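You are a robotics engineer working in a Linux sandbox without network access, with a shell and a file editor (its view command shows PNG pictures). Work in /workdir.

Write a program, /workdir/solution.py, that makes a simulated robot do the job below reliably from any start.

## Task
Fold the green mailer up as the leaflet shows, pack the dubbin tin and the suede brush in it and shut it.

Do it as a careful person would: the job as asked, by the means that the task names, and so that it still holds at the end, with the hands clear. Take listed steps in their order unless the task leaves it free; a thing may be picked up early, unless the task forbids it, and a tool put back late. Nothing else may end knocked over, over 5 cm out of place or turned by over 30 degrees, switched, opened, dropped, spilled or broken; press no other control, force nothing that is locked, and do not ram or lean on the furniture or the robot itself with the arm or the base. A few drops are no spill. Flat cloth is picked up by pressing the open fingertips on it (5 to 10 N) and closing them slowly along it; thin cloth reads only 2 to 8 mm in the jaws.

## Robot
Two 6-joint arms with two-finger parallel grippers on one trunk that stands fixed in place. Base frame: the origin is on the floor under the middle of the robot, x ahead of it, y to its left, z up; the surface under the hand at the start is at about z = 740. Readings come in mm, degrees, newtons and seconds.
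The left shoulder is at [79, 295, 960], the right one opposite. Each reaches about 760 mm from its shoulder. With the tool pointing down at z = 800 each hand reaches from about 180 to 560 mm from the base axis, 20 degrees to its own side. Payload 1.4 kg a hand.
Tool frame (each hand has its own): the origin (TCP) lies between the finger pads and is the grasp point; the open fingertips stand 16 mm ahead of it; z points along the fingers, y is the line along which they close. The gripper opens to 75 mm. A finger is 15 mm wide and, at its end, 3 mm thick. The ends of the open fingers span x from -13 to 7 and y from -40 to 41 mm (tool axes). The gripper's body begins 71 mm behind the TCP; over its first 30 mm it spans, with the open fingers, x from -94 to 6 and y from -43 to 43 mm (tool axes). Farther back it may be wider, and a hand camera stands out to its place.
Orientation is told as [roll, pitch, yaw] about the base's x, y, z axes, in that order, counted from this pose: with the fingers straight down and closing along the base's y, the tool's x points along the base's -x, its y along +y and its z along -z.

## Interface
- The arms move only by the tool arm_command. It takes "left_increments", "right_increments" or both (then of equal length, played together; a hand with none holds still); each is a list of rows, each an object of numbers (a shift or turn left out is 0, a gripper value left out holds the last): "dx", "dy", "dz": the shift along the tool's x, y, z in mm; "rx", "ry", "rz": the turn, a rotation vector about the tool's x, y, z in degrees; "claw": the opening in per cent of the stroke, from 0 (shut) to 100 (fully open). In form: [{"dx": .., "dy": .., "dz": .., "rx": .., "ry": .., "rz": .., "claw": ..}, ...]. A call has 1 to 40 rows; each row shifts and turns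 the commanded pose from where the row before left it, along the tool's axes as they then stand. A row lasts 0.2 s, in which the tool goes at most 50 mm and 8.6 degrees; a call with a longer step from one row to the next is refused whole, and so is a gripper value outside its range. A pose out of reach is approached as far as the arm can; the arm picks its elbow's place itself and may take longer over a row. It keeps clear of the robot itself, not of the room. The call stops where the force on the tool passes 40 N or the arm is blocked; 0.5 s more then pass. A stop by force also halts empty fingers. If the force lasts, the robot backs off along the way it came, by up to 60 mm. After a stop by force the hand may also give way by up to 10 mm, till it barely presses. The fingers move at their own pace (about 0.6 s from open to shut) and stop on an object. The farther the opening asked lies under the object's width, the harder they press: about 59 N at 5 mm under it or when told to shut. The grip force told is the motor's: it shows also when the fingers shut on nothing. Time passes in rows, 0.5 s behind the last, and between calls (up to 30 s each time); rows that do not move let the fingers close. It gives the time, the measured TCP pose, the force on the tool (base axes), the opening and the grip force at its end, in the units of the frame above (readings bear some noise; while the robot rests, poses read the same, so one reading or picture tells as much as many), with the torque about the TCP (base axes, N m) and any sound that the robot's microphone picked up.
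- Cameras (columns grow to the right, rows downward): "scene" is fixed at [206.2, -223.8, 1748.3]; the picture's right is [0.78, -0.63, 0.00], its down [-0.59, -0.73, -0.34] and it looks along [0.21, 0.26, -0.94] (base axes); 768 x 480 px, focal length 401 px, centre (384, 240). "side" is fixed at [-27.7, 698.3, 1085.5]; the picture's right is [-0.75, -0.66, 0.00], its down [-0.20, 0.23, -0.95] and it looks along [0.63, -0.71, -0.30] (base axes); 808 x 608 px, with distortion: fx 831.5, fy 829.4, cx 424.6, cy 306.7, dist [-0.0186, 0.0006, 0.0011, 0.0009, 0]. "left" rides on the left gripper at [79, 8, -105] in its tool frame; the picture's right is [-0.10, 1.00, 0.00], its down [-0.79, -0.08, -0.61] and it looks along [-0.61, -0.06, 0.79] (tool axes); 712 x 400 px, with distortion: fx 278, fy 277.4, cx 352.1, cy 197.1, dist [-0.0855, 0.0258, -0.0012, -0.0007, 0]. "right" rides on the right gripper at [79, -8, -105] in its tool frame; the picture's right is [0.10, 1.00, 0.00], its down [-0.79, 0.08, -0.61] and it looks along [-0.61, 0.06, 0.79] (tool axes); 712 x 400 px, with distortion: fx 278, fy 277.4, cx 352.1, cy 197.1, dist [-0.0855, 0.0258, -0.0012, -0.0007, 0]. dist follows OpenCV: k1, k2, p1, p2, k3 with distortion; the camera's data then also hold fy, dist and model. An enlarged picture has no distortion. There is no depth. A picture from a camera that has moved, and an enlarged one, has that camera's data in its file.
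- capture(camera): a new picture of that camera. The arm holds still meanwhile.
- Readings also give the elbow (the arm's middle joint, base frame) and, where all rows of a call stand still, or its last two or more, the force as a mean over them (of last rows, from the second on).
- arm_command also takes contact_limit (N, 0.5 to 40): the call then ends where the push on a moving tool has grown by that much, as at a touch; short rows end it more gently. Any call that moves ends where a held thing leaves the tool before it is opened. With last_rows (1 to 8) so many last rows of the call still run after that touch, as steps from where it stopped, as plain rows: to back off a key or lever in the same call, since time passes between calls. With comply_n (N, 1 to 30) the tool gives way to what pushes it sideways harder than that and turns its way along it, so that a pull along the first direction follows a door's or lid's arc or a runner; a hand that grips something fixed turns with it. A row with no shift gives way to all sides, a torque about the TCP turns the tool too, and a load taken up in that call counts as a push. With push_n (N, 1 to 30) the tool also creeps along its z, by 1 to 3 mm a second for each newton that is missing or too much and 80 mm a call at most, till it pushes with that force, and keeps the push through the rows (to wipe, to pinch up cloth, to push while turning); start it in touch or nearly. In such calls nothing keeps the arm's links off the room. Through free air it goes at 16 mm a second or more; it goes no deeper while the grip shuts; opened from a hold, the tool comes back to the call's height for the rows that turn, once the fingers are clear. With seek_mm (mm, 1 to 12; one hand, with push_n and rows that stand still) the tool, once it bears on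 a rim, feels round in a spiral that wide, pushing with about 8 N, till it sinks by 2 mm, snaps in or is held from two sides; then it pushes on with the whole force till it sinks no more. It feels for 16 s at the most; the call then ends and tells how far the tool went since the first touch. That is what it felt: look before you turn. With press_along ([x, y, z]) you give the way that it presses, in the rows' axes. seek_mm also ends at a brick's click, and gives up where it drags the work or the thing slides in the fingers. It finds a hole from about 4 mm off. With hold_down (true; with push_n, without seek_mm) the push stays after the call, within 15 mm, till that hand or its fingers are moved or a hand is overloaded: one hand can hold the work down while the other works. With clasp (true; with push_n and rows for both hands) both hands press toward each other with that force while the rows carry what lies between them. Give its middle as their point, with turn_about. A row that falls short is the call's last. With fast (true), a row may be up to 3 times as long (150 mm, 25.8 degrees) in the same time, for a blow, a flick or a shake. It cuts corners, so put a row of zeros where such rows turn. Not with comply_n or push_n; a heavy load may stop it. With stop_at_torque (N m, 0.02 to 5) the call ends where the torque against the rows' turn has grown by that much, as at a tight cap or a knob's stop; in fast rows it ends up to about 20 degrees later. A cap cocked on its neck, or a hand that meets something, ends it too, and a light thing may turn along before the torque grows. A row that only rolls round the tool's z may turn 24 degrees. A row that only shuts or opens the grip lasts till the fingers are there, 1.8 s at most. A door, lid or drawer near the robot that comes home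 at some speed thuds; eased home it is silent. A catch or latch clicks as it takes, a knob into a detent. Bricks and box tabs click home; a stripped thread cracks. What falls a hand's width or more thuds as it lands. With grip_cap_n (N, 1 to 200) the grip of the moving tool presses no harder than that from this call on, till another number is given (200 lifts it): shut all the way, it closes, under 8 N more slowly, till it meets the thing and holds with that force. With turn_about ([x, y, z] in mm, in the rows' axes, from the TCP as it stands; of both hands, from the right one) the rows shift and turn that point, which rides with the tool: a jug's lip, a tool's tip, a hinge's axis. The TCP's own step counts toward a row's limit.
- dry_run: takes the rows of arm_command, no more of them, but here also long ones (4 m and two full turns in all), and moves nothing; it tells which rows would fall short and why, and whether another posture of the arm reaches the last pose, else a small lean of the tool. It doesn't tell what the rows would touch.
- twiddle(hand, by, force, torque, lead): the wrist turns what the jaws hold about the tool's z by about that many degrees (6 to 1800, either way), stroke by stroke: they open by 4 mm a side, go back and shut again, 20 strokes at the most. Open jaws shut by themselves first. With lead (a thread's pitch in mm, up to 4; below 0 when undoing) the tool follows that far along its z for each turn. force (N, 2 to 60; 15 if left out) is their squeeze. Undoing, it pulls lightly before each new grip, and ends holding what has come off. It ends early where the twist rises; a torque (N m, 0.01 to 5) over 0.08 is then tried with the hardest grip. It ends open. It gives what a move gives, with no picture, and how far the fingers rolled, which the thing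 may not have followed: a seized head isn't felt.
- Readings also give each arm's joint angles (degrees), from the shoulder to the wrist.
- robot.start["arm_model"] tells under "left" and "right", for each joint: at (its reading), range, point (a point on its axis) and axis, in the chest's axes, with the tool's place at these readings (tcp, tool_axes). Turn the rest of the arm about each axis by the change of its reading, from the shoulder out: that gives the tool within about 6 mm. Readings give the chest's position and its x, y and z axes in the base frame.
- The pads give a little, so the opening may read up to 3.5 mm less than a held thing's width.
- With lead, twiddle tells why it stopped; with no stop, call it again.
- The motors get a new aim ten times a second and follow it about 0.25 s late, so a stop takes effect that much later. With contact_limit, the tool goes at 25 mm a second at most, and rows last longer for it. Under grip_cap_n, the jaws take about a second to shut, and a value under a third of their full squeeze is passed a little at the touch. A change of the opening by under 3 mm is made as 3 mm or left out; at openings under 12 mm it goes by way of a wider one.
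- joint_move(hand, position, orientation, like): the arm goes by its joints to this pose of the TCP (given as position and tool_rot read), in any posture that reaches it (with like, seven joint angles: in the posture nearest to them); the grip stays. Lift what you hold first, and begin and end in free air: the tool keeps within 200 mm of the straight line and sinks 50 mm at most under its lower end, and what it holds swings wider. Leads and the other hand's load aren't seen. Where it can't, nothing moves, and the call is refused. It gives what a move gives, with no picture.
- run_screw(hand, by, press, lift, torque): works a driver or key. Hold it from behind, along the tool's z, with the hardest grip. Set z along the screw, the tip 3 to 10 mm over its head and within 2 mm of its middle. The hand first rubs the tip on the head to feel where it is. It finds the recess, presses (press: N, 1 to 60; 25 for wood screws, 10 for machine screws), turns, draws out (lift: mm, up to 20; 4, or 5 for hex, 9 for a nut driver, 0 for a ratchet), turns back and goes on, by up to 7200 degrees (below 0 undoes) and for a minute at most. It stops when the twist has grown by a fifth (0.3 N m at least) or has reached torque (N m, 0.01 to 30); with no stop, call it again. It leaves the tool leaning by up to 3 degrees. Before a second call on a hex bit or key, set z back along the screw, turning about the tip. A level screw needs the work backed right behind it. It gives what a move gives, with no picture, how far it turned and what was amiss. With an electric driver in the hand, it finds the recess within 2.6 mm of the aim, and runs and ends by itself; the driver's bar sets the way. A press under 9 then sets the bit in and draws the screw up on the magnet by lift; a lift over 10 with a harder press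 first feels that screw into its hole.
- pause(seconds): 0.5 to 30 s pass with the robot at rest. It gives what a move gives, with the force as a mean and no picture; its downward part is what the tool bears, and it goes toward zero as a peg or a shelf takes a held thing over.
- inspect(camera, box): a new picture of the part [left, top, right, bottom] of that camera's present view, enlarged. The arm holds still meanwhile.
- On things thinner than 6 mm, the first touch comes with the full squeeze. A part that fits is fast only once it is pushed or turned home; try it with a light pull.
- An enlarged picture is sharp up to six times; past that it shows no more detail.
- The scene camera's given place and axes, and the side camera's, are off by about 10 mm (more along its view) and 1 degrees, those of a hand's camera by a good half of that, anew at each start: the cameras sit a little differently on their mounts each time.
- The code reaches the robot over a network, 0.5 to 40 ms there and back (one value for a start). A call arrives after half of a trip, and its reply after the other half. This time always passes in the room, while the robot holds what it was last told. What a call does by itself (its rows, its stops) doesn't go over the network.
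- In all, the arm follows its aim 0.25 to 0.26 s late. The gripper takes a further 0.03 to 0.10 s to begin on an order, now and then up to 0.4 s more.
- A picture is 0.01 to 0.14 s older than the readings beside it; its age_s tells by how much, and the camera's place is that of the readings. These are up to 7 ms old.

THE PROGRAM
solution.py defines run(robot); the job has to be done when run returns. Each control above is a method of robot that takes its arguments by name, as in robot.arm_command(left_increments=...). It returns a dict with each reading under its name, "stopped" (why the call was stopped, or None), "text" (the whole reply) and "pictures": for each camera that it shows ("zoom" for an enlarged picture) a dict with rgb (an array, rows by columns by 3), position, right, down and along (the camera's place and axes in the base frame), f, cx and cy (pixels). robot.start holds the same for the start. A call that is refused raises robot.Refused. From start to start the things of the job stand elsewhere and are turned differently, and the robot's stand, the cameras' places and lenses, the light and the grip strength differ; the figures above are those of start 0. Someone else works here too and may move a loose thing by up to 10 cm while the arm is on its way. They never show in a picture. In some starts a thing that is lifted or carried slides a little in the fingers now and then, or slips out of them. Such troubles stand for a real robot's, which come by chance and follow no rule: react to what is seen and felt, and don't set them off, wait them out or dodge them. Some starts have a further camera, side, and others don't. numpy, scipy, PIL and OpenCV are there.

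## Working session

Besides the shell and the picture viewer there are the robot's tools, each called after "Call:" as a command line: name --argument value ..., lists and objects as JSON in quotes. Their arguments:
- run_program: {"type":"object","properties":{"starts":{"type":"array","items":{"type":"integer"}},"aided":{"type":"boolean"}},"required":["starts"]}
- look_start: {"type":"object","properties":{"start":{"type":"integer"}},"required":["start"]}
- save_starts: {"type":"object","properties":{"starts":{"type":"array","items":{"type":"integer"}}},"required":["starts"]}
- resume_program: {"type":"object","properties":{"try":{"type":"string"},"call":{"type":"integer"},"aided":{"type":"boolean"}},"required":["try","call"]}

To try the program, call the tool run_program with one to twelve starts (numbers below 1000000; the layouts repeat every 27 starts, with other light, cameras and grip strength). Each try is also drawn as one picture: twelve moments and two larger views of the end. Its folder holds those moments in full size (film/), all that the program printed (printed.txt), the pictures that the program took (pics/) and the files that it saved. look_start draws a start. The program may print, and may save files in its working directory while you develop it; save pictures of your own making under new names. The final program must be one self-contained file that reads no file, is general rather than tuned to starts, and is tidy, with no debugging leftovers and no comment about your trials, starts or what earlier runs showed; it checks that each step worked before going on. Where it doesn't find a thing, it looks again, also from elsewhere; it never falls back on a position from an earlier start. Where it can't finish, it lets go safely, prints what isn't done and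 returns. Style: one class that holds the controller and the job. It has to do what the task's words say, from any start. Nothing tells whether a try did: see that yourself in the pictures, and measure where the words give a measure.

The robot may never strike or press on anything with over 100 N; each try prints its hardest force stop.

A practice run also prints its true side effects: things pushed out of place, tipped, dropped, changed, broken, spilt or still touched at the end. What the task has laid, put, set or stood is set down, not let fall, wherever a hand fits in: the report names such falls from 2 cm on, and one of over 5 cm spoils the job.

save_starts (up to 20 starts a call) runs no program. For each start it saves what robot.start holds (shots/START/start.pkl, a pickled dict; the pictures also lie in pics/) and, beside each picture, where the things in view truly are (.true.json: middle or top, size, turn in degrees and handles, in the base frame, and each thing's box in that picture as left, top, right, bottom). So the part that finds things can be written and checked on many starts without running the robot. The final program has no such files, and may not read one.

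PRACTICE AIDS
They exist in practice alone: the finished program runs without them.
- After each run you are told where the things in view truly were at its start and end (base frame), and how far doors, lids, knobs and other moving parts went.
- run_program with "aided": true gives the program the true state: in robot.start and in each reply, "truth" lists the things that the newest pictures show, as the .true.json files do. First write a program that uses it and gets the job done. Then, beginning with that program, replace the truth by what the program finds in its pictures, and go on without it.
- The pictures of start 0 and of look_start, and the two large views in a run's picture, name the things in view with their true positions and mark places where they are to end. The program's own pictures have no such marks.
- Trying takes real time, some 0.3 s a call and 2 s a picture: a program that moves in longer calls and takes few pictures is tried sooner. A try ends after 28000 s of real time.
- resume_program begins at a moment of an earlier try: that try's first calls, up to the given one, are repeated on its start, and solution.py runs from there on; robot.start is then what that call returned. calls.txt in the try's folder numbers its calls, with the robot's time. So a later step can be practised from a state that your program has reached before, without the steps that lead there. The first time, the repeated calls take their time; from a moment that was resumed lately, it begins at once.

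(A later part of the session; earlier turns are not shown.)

```bash
cd /workdir && cat src/g_fold.py
```

```text
    # ------------------------------------------------------------ the front and back walls

    def lift_tuck(self, side):
        """Hold the front wall down and raise the tuck flap's edge by friction, till the lid's crease takes a set."""
        self.use_frame(self.state, side)
        self.fly(-side, [(0, -110, 160), (0, -72, 70)], lean(-90, 12, 0), 0)
        self.glance(-side)
        rotation = lean(90, 8, 0)
        self.use_finger(side, rotation, 75, (0, 1, 0))
        self.fly(side, [(0, 256, 160), (0, 256, 60)], rotation, 75)
        self.glance(side)
        z = self.touch(side, 0, 257)
        self.pin(-side, 0, -72, 24)
        self.disturb("lid")
        self.move(side, [(0, 256, z - 1), (0, 218, z - 1.5)], [rotation, lean(90, 12, 0)], step=5)
        bends = ((4, 4, 1), (8, 9, 2), (12, 15, 4), (14, 21, 5), (14, 27, 5), (14, 32, 5))
        self.move(side, [tuck_edge(0, *bend) + (0, -30, z + 1.5) for bend in bends], step=14)
        self.wait(5)
        self.move(side, [tuck_edge(0, 8, 32, 3) + (0, -5, 0), tuck_edge(0, 3, 28, 2) + (0, 25, 0), (0, 300, 80)])
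        self.expect({"lid": 20})
        self.lift(-side, UP * 70)

    def break_creases(self, side):
        """Take the tuck flap and bend the blank at the front wall's crease, then at the back wall's."""
        def bend(front, back, lid, tuck):
            rotation = turn([front + back + lid + tuck - 90, 0, 0]) @ turn([0, skew, 0]) @ lean(0, 0, 0)
            return tuck_edge(front, back, lid, tuck, 24) + (20, 0, 0), rotation

        def follow(*bends):
            self.move(side, *zip(*(bend(*angles) for angles in bends)), step=15)
            self.check_grip(side, 1, 7)

        self.use_frame(self.state, side)
        front, back, lid = map(self.angle, ("front", "back", "lid"))
        skew = np.clip((self.in_room((20 * side, 290, 0))[0] - 270) / 4, 0, 25)
        y, tilt = (-72, 12) if front < 6 else (0, 28)
        self.fly(-side, [(0, -110, 160), (0, y, 70)], lean(-90, tilt, 0), 0)
        self.glance(-side)
        self.pin(-side, 0, y, 24)
        spot, rotation = bend(0, back, lid, 0)[0] + UP * 5, bend(0, back, lid, max(0, 30 - lid - back))[1]
        self.point[side] = -TIP
        self.fly(side, [spot + (0, 70, 130), spot - rotation[:, 2] * 70], rotation, 50)
        self.glance(side)
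        self.disturb("front", "back", "lid")
        self.move(side, spot, rotation, step=15)
        self.grip(side, 20, 1, 7)
        if front < 6:
            follow(*((angle, 5, 30, -0.3 * angle) for angle in (15, 30, 45, 55)))
            self.wait(3)
            self.expect({"front": 20})
            follow((35, 0, 30, -7), (22, 0, 30, -4))
            self.lift(-side, (0, -15, 60))
            follow((10, 0, 30, -2), (-2, 0, 30, 0))
            self.fly(-side, (0, 0, 60), lean(-90, 28, 0))
            self.pin(-side, 0, 0, 22)
        follow(*((0, angle, 32 - 0.1 * angle, -0.3 * angle) for angle in (15, 30, 50, 65, 78)))
        self.wait(4)
        follow((0, 45, 20, 0))
        self.jaws(side, 50)
        self.shift(side, -60 * self.attitude(side)[:, 2])
        self.expect({"back": 30, "lid": 28})
        self.lift(-side, (0, -30, 80))

    def sweep_wall(self, side, out, x, start, floor):
        """Get under the front (out -1) or the back wall, and roll it well past upright."""
        def path(*arc):
            return ([hinge + radius * upright(angle) * (1, out, 1) for angle, radius, _ in arc],
                    [lean(90 * out, tilt, 0) for *_, tilt in arc])

        hinge = np.array([x, 53.5 * out, floor + CARD / 2])
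        self.move(side, *path(*start), step=10)
        rising = [(angle, 37 + 2 * out, 56 - angle / 6) for angle in (30, 42, 55, 70, 85)]
        self.steer(side, *path(*rising, (100, 35 + out, 40), (115, 36 + out, 37), (128, 38, 31), (140, 39, 26)),
                   tolerance=5, tries=3, give=30)
        self.move(side, (self.tip(side) * 2 + self.aim(side)) / 3, step=5, rest=4, push_n=12)

    def set_wall(self, side, out, force):
        """Keep the overfolded wall pressed down until its crease has taken a set, and let it rise."""
        self.shift(side, UP * 0, rest=7, push_n=force)
        self.wait(8)
        self.move(side, self.aim(side) + np.array([(0, 20, 20), (0, 70, 28), (0, 110, 50)]) * (1, out, 1))
        self.command[side] = self.reading(side)

    def raise_front(self, side):
        """The hand on the lid's side holds the base while the other folds the front wall."""
        self.use_frame(self.state, side)
        self.fly(-side, [(25, -130, 160), (25, -120, 70)], lean(-90, 50, 0), 0)
        self.glance(-side)
        floor = self.touch(-side, 25, -117)
        self.fly(side, [(0, 90, 230), (0, 20, 120), (0, 20, 80)], lean(90, 25, 0), 0)
        self.glance(side)
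        self.pin(side, 0, 20, 16)
        self.disturb("front", "front ear", side=1)
        self.disturb("back", "lid", "front ear", side=-1)
        self.sweep_wall(-side, -1, 25, ((0, 55, 50), (0, 42, 50), (15, 39, 50)), floor)
        self.set_wall(-side, -1, 13)
        self.expect({"front": 85})
        self.lift(side, (0, 10, 120))

    def raise_back(self, side):
        """The hand on the front wall's side holds the base while the other gets under the lid and folds the back."""
        self.use_frame(self.state, side)
        self.fly(-side, [(0, -60, 170), (0, -18, 80)], lean(-90, 20, 0), 0)
        self.glance(-side)
        self.pin(-side, 0, -8, 10)
        self.move(-side, self.aim(-side), lean(-90, 33, 0))
        self.hold_down(-side, 16)
        self.fly(side, [(0, 250, 190), (0, 230, 110), (0, 180, 45)], lean(90, 55, 0), 0)
        self.disturb("front", "back", "lid", "back ear", side=1)
        self.disturb("back ear", side=-1)
        self.sweep_wall(side, 1, 0, ((12, 70, 55), (18, 42, 55)), 0)
        self.set_wall(side, 1, 20)
        self.move(side, (0, 200, 70), lean(90, 45, 0))
        self.expect({"front": 75, "back": 86, "lid": 0})
        self.lift(-side, (0, -25, 70))

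    # ------------------------------------------------------------ the ears and the side walls

    def hold_base(self, side, force=20):
        """With the other hand, hold the base down in the half that is away from this hand's work."""
        self.use_frame(self.state, -side)
        self.fly(-side, [(160, -40, 190), (60, -10, 110)], lean(-24, 30, 0), 0)
        self.glance(-side)
        self.move(-side, (42, -5, 60))
        self.pin(-side, 36, -4, force)
        self.use_frame(self.state, side)

    def free_base(self, side):
        self.lift(-side, (-10, 0, 100))
        self.move(-side, (-190, -40, 160))

    def fold_ears(self, side):
        """Sweep those of this side's ears that stand out round into the box, past square."""
        self.hold_base(side)
        self.disturb("front ear", "back ear", "front", "back", "lid", side=side)
        self.fly(side, [(190, -60, 170), (170, -50, 90)], lean(-15, 40, -105), 0)
        self.glance(side)
        if self.angle("front ear", side) < 78:
            self.fly(side, [(150, -92, 60), (118, -92, 17)], lean(-15, 58, -105))
            self.move(side, [(116, -48, 16), (104, -30, 17), (84, -27, 20), (54, -36, 21)], step=10)
            self.wait(6)
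            self.move(side, [(90, -25, 19), (135, -15, 25)], step=20)
            self.expect({"front ear": 90}, side)
        if self.angle("back ear", side) < 78:
            self.fly(side, [(165, 0, 25), (170, 100, 20), (116, 96, 17)], lean(-32, 58, -122))
            self.move(side, [(114, 52, 16), (104, 32, 17), (84, 28, 20), (55, 35, 21)], step=10)
            self.wait(6)
            self.move(side, [(90, 25, 19), (135, 10, 30)], step=20)
            self.expect({"back ear": 90}, side)
        self.move(side, (180, 0, 70))
        self.free_base(side)

    def curl_flap(self, side):
        """Raise the side flap's edge by friction, and bend it till it stays off the bench."""
        def path(*points):
            return [(x, -14, floor + z) for x, z in points]

        self.hold_base(side)
        rotation = wall_hand(8)
        self.use_finger(side, rotation, 75, (1, 0, 0))
        self.fly(side, [(205, -14, 170), (205, -14, 50)], rotation, 75)
        self.glance(side)
        floor = self.touch(side, 199, -14)
        self.disturb("outer", "top", "inner", side=side)
        self.move(side, path((198, -1), (175, -1)), [rotation, wall_hand(12)], step=5)
        self.move(side, path((174, 12), (169, 25), (160, 36), (146, 44)), step=6)
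        self.wait(5)
        self.move(side, path((180, 45), (205, 50), (215, 90)))
        self.expect({"outer": 1, "top": 12, "inner": 12}, side)
        self.free_base(side)

    def raise_side(self, side):
        """Get under the flap, stand the outer wall up, and fold the flap over by pushing just above the wall."""
        def on_flap(angle):
            return (88.2, -10, 50.6) + (20 * heading(angle) + 4 * heading(angle - 90))[[0, 2, 1]]

        self.hold_base(side)
        self.fly(side, [(215, -10, 150), (210, -10, 60)], wall_hand(50), 0)
        self.glance(side)
        floor = self.touch(side, 204, -10)
        self.disturb("outer", "top", "inner", "front ear", "back ear", "front", "back", side=side)
        arc = ((178, 0, 50), (173, 6, 50), (163, 14, 50), (150, 24, 50), (135, 36, 50), (118, 49, 45), (102, 60, 38),
               (90, 68, 30))
        self.move(side, [(x, -10, floor + z) for x, z, _ in arc], [wall_hand(tilt) for *_, tilt in arc], step=8)
        self.steer(side, [on_flap(angle) for angle in (110, 130, 150, 170, 190, 205)], wall_hand(28), beside=-side)
        self.wait(6)
        self.move(side, [(66, -10, 62), (90, -10, 85), (130, -10, 100)], step=8)
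        self.move(side, (190, -20, 140))
        self.expect({"outer": 50, "top": 68, "inner": 14}, side)
        self.free_base(side)

    def square_walls(self, side):
        """Push the front and back walls upright, so that their ears clear the side walls' tops."""
        self.hold_base(side)
        self.disturb("front", "back", "lid")
        self.fly(side, [(190, -60, 170), (170, -70, 110)], lean(-15, 40, -105), 0)
        self.glance(side)
        if self.angle("back") < 85:
            self.fly(side, [(200, 0, 110), (190, 95, 60), (130, 95, 30), (71, 85, 28)], lean(0, 63, -90))
            self.move(side, (71, 53, 28), step=6, rest=5)
            self.move(side, (71, 76, 28), step=1)
            self.move(side, [(130, 95, 30), (190, 95, 60), (200, 0, 110), (150, -95, 90)], step=38)
        if self.angle("front") < 85:
            self.fly(side, [(80, -90, 50), (55, -85, 30)], lean(-60, 45, -120))
            self.move(side, (55, -52, 30), step=6, rest=5)
            self.move(side, (55, -76, 30), step=2)
            self.move(side, [(80, -90, 100), (180, -20, 130)])
        self.free_base(side)

    def roll_wall(self, side):
        """Stand the outer wall up and bring the inner one down in the open fingers, then seat its tabs."""
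        def press(*poses):
            for x, z, outward, opening in poses:
                self.use_finger(side, wall_hand(outward), opening, (1, 0, 0))
                self.move(side, (x, -7, z), wall_hand(outward), opening, step=8)

        self.hold_base(side, 14)
        self.clicks[side] = 0
        self.fly(side, [(190, -20, 170), (150, -15, 120)], wall_hand(10), 48)
        self.glance(side)
        self.disturb("outer", "top", "inner", "front", "back", "lid", side=side)
        if self.wall_down(side):
            self.fly(side, (85, -7, 85), wall_hand(0), 34)
        else:
            self.use_finger(side, wall_hand(38), 48, (1, 0, 0))
            z = 38 if self.flap(side) < 100 and self.angle("outer", side) > 45 else 28
            self.fly(side, [(195, -7, 90), (195, -7, 60), (185, -7, z)], wall_hand(38))
            press((118, z, 38, 48), (87, 38, 38, 48))
            press((94, 31, 22, 44), (96, 26, 9, 40), (96, 16, 2, 36))
        press((95, 9, 0, 34))
        self.point[side], self.holding[side] = np.zeros(3), 26
        for _ in range(3):
            if not self.move(side, (85, -7, 12), opening=0, rest=6, grip_cap_n=45, contact_limit=40):
                break
            self.hold_down(-side, 14)
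        self.seat_tabs(side)
        self.move(side, [(85, -7, 90), (190, -20, 140)])
        self.expect(dict(zip(("outer", "top", "inner"), (90, 80, 99) if self.clicks[side] else (52, 50, 64))), side)
        self.free_base(side)

    def seat_tabs(self, side):
        """Draw the inner wall down in a light pinch until its tabs click into their slots."""
        x = self.tip(side)[0]
        for pinch in (8, 13, 18, 24):
            if self.clicks[side] > 1:
                break
            self.jaws(side, 16)
            self.move(side, (x, -7, 26), step=5)
            self.grip(side, pinch)
            if self.clicks[side] < 2:
                self.shift(side, -UP * 15, step=2, contact_limit=24)
        self.jaws(side, 22)
        self.move(side, (x, -7, 70), step=10)

    def flap(self, side):
        """How far the inner wall is folded against the outer one."""
        return self.angle("top", side) + self.angle("inner", side)

    def wall_down(self, side):
        return self.angle("outer", side) > 78 and self.flap(side) > 160

    def check_wall(self, side):
        """A side wall is done once it is seen to stand and both its tabs have clicked, or it stays down for good."""
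        if self.clicks[side] > 1 and self.angle("outer", side) > 72 or self.wall_down(side) and self.tries[self.goal] > 2:
            self.lock({"front ear": 90, "back ear": 90, "outer": 90, "top": 80, "inner": 99}, side)
            if crease("outer", -side) in self.locked:
                self.lock({"front": 89.5, "back": 90.3})

    # ------------------------------------------------------------ the lid

    def fold_wing(self, side):
        """While the other hand holds the lid, sweep a wing round and pinch it flat onto the lid."""
        def beside_lid(x, y):
            return np.array([x, lid + y, 112])

        self.use_frame(self.state, side)
        self.fly(side, [(200, -40, 190), (190, -30, 130)], lean(-20, 30, -20), 44)
        self.glance(side)
        self.grip_lid(-side)
        self.bear_down(-side, 5)
        lid, rotation = 53.5 + 0.71 * (self.tip(-side)[1] - 53.5), lean(-5, 68, -5)
        self.disturb("wing", side=side)
        self.use_finger(side, rotation, 44, (0, 1, 0))
        self.fly(side, [beside_lid(190, 18) + UP * 18, beside_lid(140, 18)], rotation)
        x = 104 + (0, 5, -4)[(self.tries[self.goal] - 1) % 3]
        self.steer(side, beside_lid(x, 16), tries=3)
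        self.steer(side, [beside_lid(x - 1, -10), beside_lid(x - 10, -22), beside_lid(78, -27)], beside=-side)
        if np.linalg.norm(self.aim(side) - self.tip(side)) > 24:
            self.move(side, [self.tip(side), beside_lid(140, 10), (200, 0, 130)])
            raise RuntimeError("the wing does not give")
        self.wait(2)
        self.move(side, beside_lid(125, -20))
        self.point[side] = np.zeros(3)
        self.move(side, beside_lid(125, 2))
        self.steer(side, [beside_lid(116, 2), beside_lid(66, 2)], beside=-side)
        self.shift(side, (-8, 0, 0), opening=26, step=3)
        self.grip(side, 12)
        self.wait(6)
        self.jaws(side, 40)
        self.move(side, [beside_lid(130, 0), (200, 0, 130)], step=20)
        self.drop_lid(-side)
        self.expect({"wing": 100}, side)

    def back_box(self):
        """Set the left hand's fingertips behind the box, which would slide away from the right hand."""
        self.use_frame(self.state)
        self.fly(-1, [(-40, 190, 170), (-20, 150, 90)], lean(95, 45, 185), 0)
        self.glance(-1)
        self.fly(-1, [(0, 120, 55), (0, 85, 36)], lean(95, 60, 185))
        self.move(-1, (0, 56, 36), step=8)

    def bend_tuck(self):
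        """Take the tuck flap and turn it forward about its crease."""
        self.back_box()
        ajar, tuck = self.ajar(), self.angle("tuck")
        tilt = max(10, 90 - ajar + tuck)
        self.fly(1, [(0, -140, 230), on_tuck(ajar, tuck, 62)], tuck_hand(tilt), 50)
        self.glance(1)
        self.disturb("lid", "tuck")
        self.move(1, on_tuck(ajar, tuck, 13), tuck_hand(tilt), step=10)
        self.steer(1, on_tuck(ajar, tuck, 13), tolerance=2, tries=3)
        self.grip(1, 40, 1.5, 8)
        for bend in (30, 55, 80, 94):
            if bend > tuck:
                lid = ajar + (92 - ajar) * bend / 94
                self.move(1, on_tuck(lid, bend, 13), tuck_hand(90 - lid + bend), step=10)
        self.wait(6)
        self.move(1, on_tuck(88, 62, 13), tuck_hand(64))
        self.jaws(1, 30)
        self.shift(1, -55 * self.attitude(1)[:, 2])
        self.expect({"tuck": 54})
        self.unsure.remove("tuck")
        self.shift(-1, (0, 100, 40))

    def close_lid(self):
        """Cradle the tuck flap in the open fingers, and lead it down inside the front wall."""
        def rotation(ajar, tuck):
            return tuck_hand(np.clip(tuck - ajar + 25, 14, 48))

        def lead(along, *path):
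            self.steer(1, [on_tuck(*bends, along, 2) for bends in path], [rotation(*bends) for bends in path], -1)

        def change_finger(toward, opening):
            self.use_finger(1, tuck_hand(30), self.opening(1), (0, toward, 0))
            spot = self.aim(1)
            self.use_finger(1, tuck_hand(30), opening, (0, toward, 0))
            self.move(1, spot, opening=opening)

        self.back_box()
        ajar, tuck = self.ajar(), np.clip(self.angle("tuck"), 42, 65)
        self.use_finger(1, tuck_hand(30), 42, (0, -1, 0))
        self.fly(1, [(0, -140, 230), on_tuck(ajar, tuck, 60, 40)], rotation(ajar, tuck), 42)
        self.glance(1)
        self.fly(1, on_tuck(ajar, tuck, 23, 25), rotation(ajar, tuck))
        self.steer(1, on_tuck(ajar, tuck, 23, 12), tolerance=2, tries=3)
        self.expect({"lid": 88, "tuck": 90})
        lead(23, *((lid, max(bend, tuck + 3)) for lid, bend in ((82, 0), (70, 0), (57, 0), (50, 72)) if lid < ajar),
             (45, 88))
        lead(27, (41, 104))
        change_finger(-1, 32)
        lead(27, (36, 117), (28, 123), (20, 120), (15, 114))
        self.steer(1, [(0, -46, 51), (0, -51, 53), (0, -57, 56)], [tuck_hand(tilt) for tilt in (36, 25, 14)], -1)
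        change_finger(1, 56)
        self.move(1, (0, -26, 46), step=4, contact_limit=8)
        self.wait(4)
        self.move(1, self.tip(1) + (0, -10, 70), step=10)
        self.shift(-1, (0, 100, 40))

    def press_lid(self):
        """Press the lid home near its front edge, and feel how far down it has gone."""
        self.use_frame(self.state)
        self.fly(1, [(0, -90, 170), (0, -70, 130)], tuck_hand(12), 0)
        self.glance(1)
        self.fly(1, (0, -36, 112))
        self.gap = np.inf
        for limit in (8, 12, 16, 20, 24):
            if not self.move(1, (0, -36, 34), step=5, contact_limit=limit) or self.tip(1)[2] < 39:
                raise RuntimeError("the fingertip does not meet the lid")
            self.shift(1, -UP * 3, step=2)
            self.wait(6)
            self.gap = max(0, self.tip(1)[2] - on_tuck(0)[2] - CARD / 2)
            if self.gap < 5:
                break
            self.move(1, self.tip(1) + UP * 8)
        self.move(1, (0, -38, 130), step=10)
        self.expect({"lid": 180 - self.angle("back") - np.degrees(self.gap / 90), "tuck": 90})
```

```bash
cd /workdir && cat src/a_head.py src/b_arms.py
```

```text
"""Fold the green mailer, pack the dubbin tin and the suede brush in it and shut it.

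Lengths are in mm and angles in degrees.  The mailer's own frame has its origin on the
bench under the middle of the base panel, y toward the lid and z up.  A side is +1 for
the right and -1 for the left, both of the mailer and of the robot.
"""
from collections import Counter
from contextlib import suppress
from itertools import product

import cv2
import numpy as np
from scipy.spatial.transform import Rotation

BENCH = 740.0
CARD = 3.0
HANDS = {1: "right", -1: "left"}
UP = np.array([0.0, 0.0, 1.0])
TIP = np.array([0.0, 0.0, 16.0])
DOWN = np.diag([-1.0, 1.0, -1.0])


def unit(v):
    return np.asarray(v, float) / np.linalg.norm(v)


def turn(vector):
    return Rotation.from_rotvec(vector, degrees=True).as_matrix()


def spin(angle):
    return turn(UP * angle)


def rotvec(matrix):
    return Rotation.from_matrix(matrix).as_rotvec(degrees=True)


def wrap(angle, period=360):
    return (angle + period / 2) % period - period / 2


def heading(angle):
    return np.array([np.cos(np.radians(angle)), np.sin(np.radians(angle)), 0.0])


def lean(toward, tilt, camera):
    """A hand whose wrist leans by tilt toward one heading, its camera at another."""
    return turn(heading(toward + 90) * tilt) @ spin(camera - 180) @ DOWN


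def wall_hand(outward, back=27):
    """A hand astride a side wall, leaning back toward the robot and out from the box."""
    return turn([0, outward, 0]) @ lean(-90, back, -90)


def bench_hand(point, camera):
    """A hand at this point of the bench, leaning toward its camera the more the farther out it is."""
    return lean(camera, np.clip((point[0] - 280) / 7, 0, 36), camera)


def tuck_hand(tilt, camera=180, skew=20):
    """A hand astride the tuck flap, leaning toward the box's front and toward its own camera."""
    return lean(-90, tilt, camera) @ turn([0, -skew, 0])


def upright(angle):
    """The direction that rises by this angle from the mailer's y."""
    return np.array([0.0, np.cos(np.radians(angle)), np.sin(np.radians(angle))])


def tuck_edge(front, back, lid, tuck, width=42.4):
    """A point on the tuck flap while the front wall lies on the bench and the rest is lifted."""
    links = zip((107, 49.1, 103.5, width), np.cumsum([front, back, lid, tuck]))
    return (0, -53.5, CARD / 2) + sum(length * upright(angle) for length, angle in links)


def on_tuck(ajar, tuck=0, along=0, off=0):
    """A point along the tuck flap and off its outer face, while the lid stands ajar by this angle."""
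    way = 180 - ajar + tuck
    return (0, 53.5, 50.6) + 103.5 * upright(180 - ajar) + along * upright(way) + off * upright(way - 90)


def oblong(x0, x1, y0, y1):
    return [(x0, y0), (x1, y0), (x1, y1), (x0, y1)]


def die_line():
    """The blank's panels: parent, a point of the crease, the crease's axis, outline."""
    ear = np.array([(84.8, 56.5), (129.6, 56.5), (133.4, 60.5), (133.4, 83.4), (108.7, 97.7), (84.8, 99)])
    wing = [(76.8, 105.3), (89, 108.5), (106, 127), (116.6, 148.3), (116.6, 185.1), (76.8, 199.5)]
    tuck = np.array([(72.3, 206.1), (72.3, 228), (70.7, 235), (66.2, 242), (59, 247), (51, 248.5)])
    panels = {
        "base": (None, (0, 0), (0, 0), oblong(-88.2, 88.2, -53.5, 53.5)),
        "front": ("base", (0, -53.5), (-1, 0), oblong(-84.8, 84.8, -101, -53.5)),
        "back": ("base", (0, 53.5), (1, 0), oblong(-84.8, 84.8, 53.5, 102.6)),
        "lid": ("back", (0, 102.6), (1, 0), oblong(-76.8, 76.8, 102.6, 206.1)),
        "tuck": ("lid", (0, 206.1), (1, 0), np.vstack([tuck, tuck[::-1] * (-1, 1)])),
    }
    for side, word in HANDS.items():
        for name, parent, x, outline in (
                ("front ear", "front", 84.8, ear[::-1] * (1, -1)),
                ("back ear", "back", 84.8, ear),
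                ("outer", "base", 88.2, oblong(88.2, 137.3, -53.5, 53.5)),
                ("top", f"{word} outer", 137.3, oblong(137.3, 144, -50.2, 50.2)),
                ("inner", f"{word} top", 144, [(144, -49.7), (189.8, -47), (189.8, 47), (144, 49.7)]),
                ("wing", "lid", 76.8, wing)):
            panels[f"{word} {name}"] = (parent, (side * x, 0), (0, -side), np.array(outline)[::side] * (side, 1))
    return {name: (*rest, np.array(outline, float)) for name, (*rest, outline) in panels.items()}


def crease(name, side):
    """The full name of a crease, which has a side unless there is only one of its kind."""
    return name if name in PANELS else f"{HANDS[side]} {name}"


PANELS = die_line()
OUTLINE = np.vstack([np.c_[outline, outline[:, 0] * 0] for *_, outline in PANELS.values()])

# The estimated state: the mailer's x, y and yaw, the angle of each crease, the errors of the
# arms' joint readings, and the errors (a turn and a shift) of the scene's (0) and the hands' cameras.
POSE = slice(0, 3)
CREASES = {name: 3 + index for index, name in enumerate(list(PANELS)[1:])}
JOINTS = {1: slice(19, 25), -1: slice(25, 31)}
CAMERAS = {0: slice(31, 37), 1: slice(37, 43), -1: slice(43, 49)}
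FIRST_DOUBT = np.r_[999, 999, 360, [0.3] * 16, [0] * 12, [0.8] * 3, [9] * 3, [0.5, 0.5, 0.5, 1.2, 1.2, 3] * 2]

# Outline seen from above, and the heights between which the thing shows its colour.
THINGS = {
    "tin": (np.array([27 * heading(angle)[:2] for angle in range(0, 360, 15)]), (0, 20)),
    "brush": (np.array(oblong(-47.5, 47.5, -17, 17)), (10, 24)),
}
TIPPED_BRUSH = (np.array(oblong(-47.5, 47.5, -7, 7)), (0, 34))
STOWAGE = {"tin": (-27, 24), "brush": (32, 14)}
WIDTHS = {"tin": (49, 57), "brush": (20, 37)}
WOOD = np.array([164.0, 143.0, 99.0])
CELL = 4.0
ROOM = (np.array([100.0, -600.0]), np.array([900.0, 600.0]))
GOOD_FIT, SIGHTED, CONFIRMED = 0.6, 0.9, 0.6
LONG_ARMED = ("front", "back", "lid")
CHAINS = (("back", "lid"), ("lid", "tuck"), ("right outer", "right inner"), ("left outer", "left inner"))

# A finger's cross-sections (z from the tip, span in x, thickness), the palm, and the peaks of the open fingers.
FINGER = ((2, (-9, 7), 3), (-24, (-31, 8), 7), (-50, (-56, 8), 17), (-72, (-60, 8), 22))
PALM = list(product((-94, 8), (-62, 62), (-72, -110)))
FINGERTIPS = np.array([(5.0, -40.0, 0.0), (5.0, 40.0, 0.0)])
# The arm's links from the shoulder out, and from the last joints' crossing to the fingertips (tool axes).
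SHOULDER, UPPER_ARM, FOREARM, WRIST, KNUCKLE = 20.0, 264.0, 252.0, 74.0, np.array([45.0, 0.0, 181.0])
REACH, WRIST_RANGE = (142.0, 504.0), (-69.0, 97.0)
JOINT_STIFFNESS = np.array([250e3, 300e3, 300e3, 18e3, 25e3, 8e3])

# The angles between which each kind of crease can come to rest.
SPANS = {"front": (-3, 108), "back": (-3, 108), "lid": (-60, 96), "tuck": (-18, 126), "ear": (-96, 120),
         "outer": (-6, 108), "top": (-6, 96), "inner": (-50, 114), "wing": (-18, 126)}

# For sliding the flat blank: its centre of friction and the friction's mean radius, and
# spots on its right half where a fingertip can turn it, each with the way to push.
BLANK_CENTRE, BLANK_GYRATION, BLANK_RADIUS = np.array([0.0, 52.0, 0.0]), 125.0, 215.0
PUSHES = (((168, -48.3, 0), (0, 1, 0)), ((168, 48.3, 0), (0, -1, 0)), ((72.3, 220, 0), (-1, 0, 0)))
GRIP_TILT = 41
TRIES = 7


class MailerPacker:
    """The controller of the two arms, and the job."""

    def __init__(self, robot):
        self.robot, self.reply = robot, robot.start
        self.arms, self.chest = robot.start["arm_model"], np.array(robot.start["chest position"], float)
        self.command = {side: self.reading(side) for side in HANDS}
        self.point = dict.fromkeys(HANDS, np.zeros(3))
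        self.mount = dict.fromkeys(HANDS, np.zeros(3))
        self.gain = dict.fromkeys(CAMERAS, np.float32(1))
        self.busy, self.holding, self.clicks = set(), {}, Counter()
        self.goal, self.brush_seated, self.gap = "find the mailer, the tin and the brush", False, np.inf
        self.state, self.spread = np.r_[450.0, 0 * FIRST_DOUBT[1:]], np.diag(FIRST_DOUBT ** 2)
        self.bent, self.last_bent, self.unsure, self.locked = set(), set(), set(), set()
        self.random = np.random.default_rng(0)
        self.cells = np.stack(np.meshgrid(*(np.arange(a, b, CELL) for a, b in zip(*ROOM)), indexing="ij"), -1)
        self.bare = np.zeros(self.cells.shape[:2], bool)
        self.wood, self.things, self.missed, self.tries = {}, {}, np.zeros(2), Counter()
        for side in HANDS:
            self.doubt_hand(side, (320, -220 * side, BENCH + 20), DOWN, 2.5, 2.5)
        self.use_frame((0, 0, 0))
        self.build_model()

    # ------------------------------------------------------------ the arms

    def reading(self, side):
        hand = HANDS[side]
        rotation = Rotation.from_euler("xyz", self.reply[f"{hand}_tool_rot"], degrees=True).as_matrix() @ DOWN
        return np.array(self.reply[f"{hand}_position"], float), rotation

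    def opening(self, side):
        return self.reply[f"{HANDS[side]}_opening"]

    def shoulder(self, side):
        return self.chest + np.multiply(self.arms[HANDS[side]]["point"][0], (1, 1, 0))

    def posture(self, side, tips, rotations):
        """The span from shoulder to wrist, and the slopes of forearm and wrist, for these poses of the fingertips."""
        fingers = rotations[..., 2]
        knuckle = tips - rotations @ KNUCKLE - self.shoulder(side)
        radius = np.linalg.norm(knuckle[..., :2], axis=-1)
        pitch = np.arctan2(fingers[..., 2], (fingers[..., :2] * knuckle[..., :2]).sum(-1) / radius)
        out, up = radius - SHOULDER - WRIST * np.cos(pitch), knuckle[..., 2] - WRIST * np.sin(pitch)
        span = np.hypot(out, up)
        droop = np.arccos(np.clip((span ** 2 + FOREARM ** 2 - UPPER_ARM ** 2) / (2 * span * FOREARM), -1, 1))
        return span, np.degrees(np.arctan2(up, out) - droop), np.degrees(pitch)

    def joints(self, side, tip, rotation):
        """The axis of each joint and a point on it, for this pose of the fingertips."""
        _, forearm, pitch = self.posture(side, tip, rotation)
        shoulder, knuckle = self.shoulder(side), tip - rotation @ KNUCKLE
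        out = unit((knuckle - shoulder) * (1, 1, 0))
        across, plane = np.cross(UP, out), np.array([out, UP, 0 * UP])
        wrist = knuckle - WRIST * heading(pitch) @ plane
        elbow = wrist - FOREARM * heading(forearm) @ plane
        return (np.array([UP, across, across, across, heading(pitch + 90) @ plane, rotation[:, 2]]),
                np.array([shoulder, shoulder + SHOULDER * out, elbow, wrist, knuckle, knuckle]))

    def turn_joints(self, side, tip, rotation, angles):
        """The pose of the fingertips once the joints are turned by these angles."""
        axes, pivots = self.joints(side, tip, rotation)
        for swing, pivot in zip(turn(axes * angles[:, None])[::-1], pivots[::-1]):
            tip, rotation = pivot + swing @ (tip - pivot), swing @ rotation
        return tip, rotation

    def overreach(self, side, tips, rotations):
        """How far these poses lie beyond the elbow's or the wrist's range."""
        span, forearm, pitch = self.posture(side, tips, rotations)
        bend = forearm - pitch
        return np.max([span - REACH[1], REACH[0] - span, 2 * (bend - WRIST_RANGE[1]), 2 * (WRIST_RANGE[0] - bend)], 0)

    def within_reach(self, side, point, rotation):
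        """The hand's turn, leaned to or from the shoulder as far as it takes to reach the point."""
        home = self.basis.T @ (self.shoulder(side) - self.origin) - point
        axis = unit(np.cross(UP, home))
        for angle in sorted(range(-30, 41), key=abs):
            position, facing = self.to_robot(side, point, turn(axis * angle) @ rotation)
            if self.overreach(side, position + facing @ TIP, facing) < 0:
                return turn(axis * angle) @ rotation
        return rotation

    def use_frame(self, pose, mirror=1):
        """Give all places in this frame from now on.  Steps are written for the right hand and mirrored."""
        self.origin, self.mirror = np.array([pose[0], pose[1], BENCH]), mirror
        self.basis = spin(pose[2]) * (mirror, 1, 1)

    def to_frame(self, side, position, rotation):
        """The working point and the turn of a hand in the frame, from a pose as the robot tells it."""
        tip, rotation = self.turn_joints(side, position + rotation @ TIP, rotation, self.state[JOINTS[side]])
        turned = self.basis.T @ rotation * (1, self.mirror, 1)
        return self.basis.T @ (tip - self.origin) + turned @ self.point[side], turned

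    def to_robot(self, side, point, turned):
        tip = self.origin + self.basis @ (point - turned @ self.point[side])
        rotation = self.basis @ turned * (1, self.mirror, 1)
        tip, rotation = self.turn_joints(side, tip, rotation, -self.state[JOINTS[side]])
        return tip - rotation @ TIP, rotation

    def tip(self, side):
        return self.to_frame(side, *self.reading(side))[0]

    def aim(self, side):
        return self.to_frame(side, *self.command[side])[0]

    def attitude(self, side):
        return self.to_frame(side, *self.command[side])[1]

    def use_finger(self, side, rotation, opening, toward):
        """Work with the end of the finger that lies in this direction."""
        self.point[side] = np.array([0, np.sign(rotation[:, 1] @ toward) * opening / 2, 0])

    def poses(self, side, points, rotations):
        """One or more points, each with its turn: its own, one for all, or the present one."""
        points = np.reshape(points, (-1, 3)).astype(float)
        return points, np.broadcast_to(self.attitude(side) if rotations is None else rotations, (len(points), 3, 3))

    def rows(self, side, points, rotations, step):
        rows = []
        for point, rotation in zip(points, rotations):
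            start, turned = self.to_frame(side, *self.command[side])
            swing = rotvec(turned.T @ self.within_reach(side, point, rotation))
            count = int(max(np.linalg.norm(point - start) / step, np.linalg.norm(swing) / 7)) + 1
            for share in np.arange(1, count + 1) / count:
                here, facing = self.command[side]
                there, next_facing = self.command[side] = self.to_robot(
                    side, start + (point - start) * share, turned @ turn(swing * share))
                change = np.r_[facing.T @ (there - here), rotvec(facing.T @ next_facing)]
                rows.append(dict(zip(("dx", "dy", "dz", "rx", "ry", "rz"), change.tolist())))
        return rows

    def send(self, side, rows, **options):
        """Play the rows.  Tells whether a touch, or card leaving the open fingers, ended them early."""
        self.busy.add(side)
        for first in range(0, len(rows), 40):
            self.reply = self.robot.arm_command(**{f"{HANDS[side]}_increments": rows[first:first + 40]}, **options)
            self.clicks[side] += str(self.reply.get("heard")).count("click")
            if self.reply["stopped"]:
                self.command = {each: self.reading(each) for each in HANDS}
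                if "contact_limit" in options or ("held" in self.reply["stopped"] and side not in self.holding):
                    return True
                raise RuntimeError(f"the {HANDS[side]} hand was stopped")
            if any(key.startswith(f"{HANDS[side]} hand out of reach") for key in self.reply):
                shortfall = np.linalg.norm(self.aim(side) - self.tip(side))
                self.command[side] = self.reading(side)
                if shortfall > 20:
                    raise RuntimeError(f"the {HANDS[side]} hand fell short")
        return False

    def move(self, side, points, rotations=None, opening=None, step=30, rest=0, **options):
        """Take the working point through these points.  Tells whether a touch ended the move."""
        points, rotations = self.poses(side, points, rotations)
        claw = {} if opening is None else {"claw": opening / 0.75}
        for _ in range(3):
            path = np.vstack([self.aim(side), points])
            rows = self.rows(side, points, rotations, step) + [{"dx": 0.0}] * rest
            stopped = self.send(side, [{**row, **claw} for row in rows], **options)
            if not stopped or "contact_limit" in options:
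                return stopped
            gaps = np.linalg.norm(path - self.tip(side), axis=1)
            leg = np.argmin(gaps[:-1] + gaps[1:] - np.linalg.norm(np.diff(path, axis=0), axis=1))
            points, rotations = points[leg:], rotations[leg:]
        raise RuntimeError(f"the {HANDS[side]} hand was stopped")

    def shift(self, side, offset, **options):
        return self.move(side, self.aim(side) + offset, **options)

    def fly(self, side, points, rotations=None, opening=None):
        """Move through free air, and see to it that the hand arrives."""
        self.move(side, points, rotations, opening, step=38, rest=2)
        goal, rotation = self.to_frame(side, *self.command[side])
        for attempt in range(3):
            point, turned = self.to_frame(side, *self.reading(side))
            if np.linalg.norm(point - goal) < 4 and np.linalg.norm(rotvec(turned.T @ rotation)) < 1.8:
                return
            if attempt:
                self.command[side] = self.reading(side)
            self.move(side, goal, rotation, rest=3)

    def steer(self, side, points, rotations=None, beside=None, tolerance=3, tries=2, give=22):
        """Follow the points under load, making up for the arm's give and for the other hand's."""
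        points, rotations = self.poses(side, points, rotations)
        lead, anchor = self.aim(side) - self.tip(side), beside and self.tip(beside)

        def carried(point):
            return point + (self.tip(beside) - anchor) * (1, 1, 0) if beside else point

        for point, rotation in zip(points, rotations):
            for _ in range(tries):
                self.move(side, carried(point) + lead, rotation, step=10)
                miss = carried(point) - self.tip(side)
                lead, stiff = lead + 0.7 * miss, rotation[:, 2]
                sideways = lead - stiff * (lead @ stiff)
                lead = sideways * min(1, give / np.linalg.norm(sideways)) + stiff * np.clip(lead @ stiff, -5, 5)
                if np.linalg.norm(miss) < tolerance:
                    break

    def jaws(self, side, opening):
        self.holding.pop(side, None)
        self.send(side, [{"claw": opening / 0.75}])

    def grip(self, side, force, thinnest=0, thickest=75):
        """Shut the fingers with this force, and check what they hold."""
        self.holding[side] = min(75, thickest + 12)
        self.send(side, [{"claw": 0.0}] * 7, grip_cap_n=force)
        if self.opening(side) > thickest:
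            self.wait(1)
        self.check_grip(side, thinnest, thickest)

    def check_grip(self, side, thinnest, thickest):
        if not thinnest <= self.opening(side) + 0.5 <= thickest + 1:
            raise RuntimeError(f"the {HANDS[side]} hand does not hold what it should")

    def wait(self, seconds):
        self.reply = self.robot.pause(seconds=seconds)

    def bear_down(self, side, force, **options):
        """Command the pose that makes the soft arm press down with this force and stay as it stands."""
        position, facing = self.reading(side)
        point, turned = self.to_frame(side, position, facing)
        axes, pivots = self.joints(side, position + facing @ TIP, facing)
        levers = np.cross(axes, position + facing @ TIP - pivots)
        gives = -force * levers[:, 2] / JOINT_STIFFNESS
        lead, bend = gives @ levers - 0.05 * force * UP, np.degrees(gives) @ axes
        self.move(side, point + lead @ self.basis * (1, 1, 0.8), turn(bend @ self.basis * self.mirror) @ turned,
                  step=4, **options)

    def downward(self, side):
        return (-self.command[side][1][2]).tolist()

    def touch(self, side, x, y, level=0, start=12):
        """Lower the working point onto the surface at about this height, and tell where it was met."""
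        self.fly(side, [(x, y, level + start + 18), (x, y, level + start)])
        for limit in (4, 6, 9):
            stopped = self.move(side, (x, y, level - 14), step=3, contact_limit=limit)
            if not stopped or self.tip(side)[2] < level + 6:
                break
        self.command[side] = self.reading(side)
        if not level - 9 < self.tip(side)[2] < level + 12:
            raise RuntimeError("the fingertip does not meet the surface where it should")
        return self.tip(side)[2]

    def pin(self, side, x, y, force):
        """Hold the card down at this spot until the hand is lifted."""
        self.touch(side, x, y, CARD)
        self.hold_down(side, force)

    def hold_down(self, side, force):
        self.bear_down(side, force, rest=2, push_n=force, hold_down=True, press_along=self.downward(side))

    def lift(self, side, offset):
        """Take the hand off what it presses on; pressing has moved its command by an untold amount."""
        point, rotation = self.to_frame(side, *self.reading(side))
        self.move(side, [point + UP * 12, point + UP * 12 + offset], rotation, step=20, rest=2)
        self.command[side] = self.reading(side)

    def retire(self, side):
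        """Set down or let go of what the hand holds, draw it back, and take it out of the scene camera's view."""
        self.point[side] = np.zeros(3)
        self.use_frame((0, 0, 0))
        if side in self.holding:
            self.wait(1)
            with suppress(RuntimeError):
                if self.opening(side) > WIDTHS["brush"][0]:
                    self.move(side, self.tip(side) * (1, 1, 0), step=4, contact_limit=5)
            self.jaws(side, self.holding[side])
        back = -self.attitude(side)[:, 2]
        near = np.linalg.norm(self.tip(side)[:2] - self.state[:2]) < 170
        rise = (205 if near else 130) - self.tip(side)[2]
        if rise > 10:
            way = unit(back + UP)
            with suppress(RuntimeError):
                self.move(side, [self.aim(side) + back * 30, self.aim(side) + back * 15 + way * max(rise, 30) / way[2]])
            self.command[side] = self.reading(side)
        home = np.array([310.0, -400.0 * side, 215.0])
        with suppress(RuntimeError):
            self.move(side, home, lean(0, 0, 180), step=38)
        self.place_arm(side, home)

    def place_arm(self, side, point):
        """Go by the joints to an upright pose, which also makes the command known exactly."""
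        position, like = point + UP * (BENCH + TIP[2]), self.arms[HANDS[side]]["at"]
        self.reply = self.robot.joint_move(hand=HANDS[side], position=position.tolist(), orientation=[0, 0, 0],
                                           like=[*like[:4], 70, 90, 0])
        self.command[side] = self.reading(side) if self.reply["stopped"] else (position, DOWN)
        self.busy.discard(side)
```

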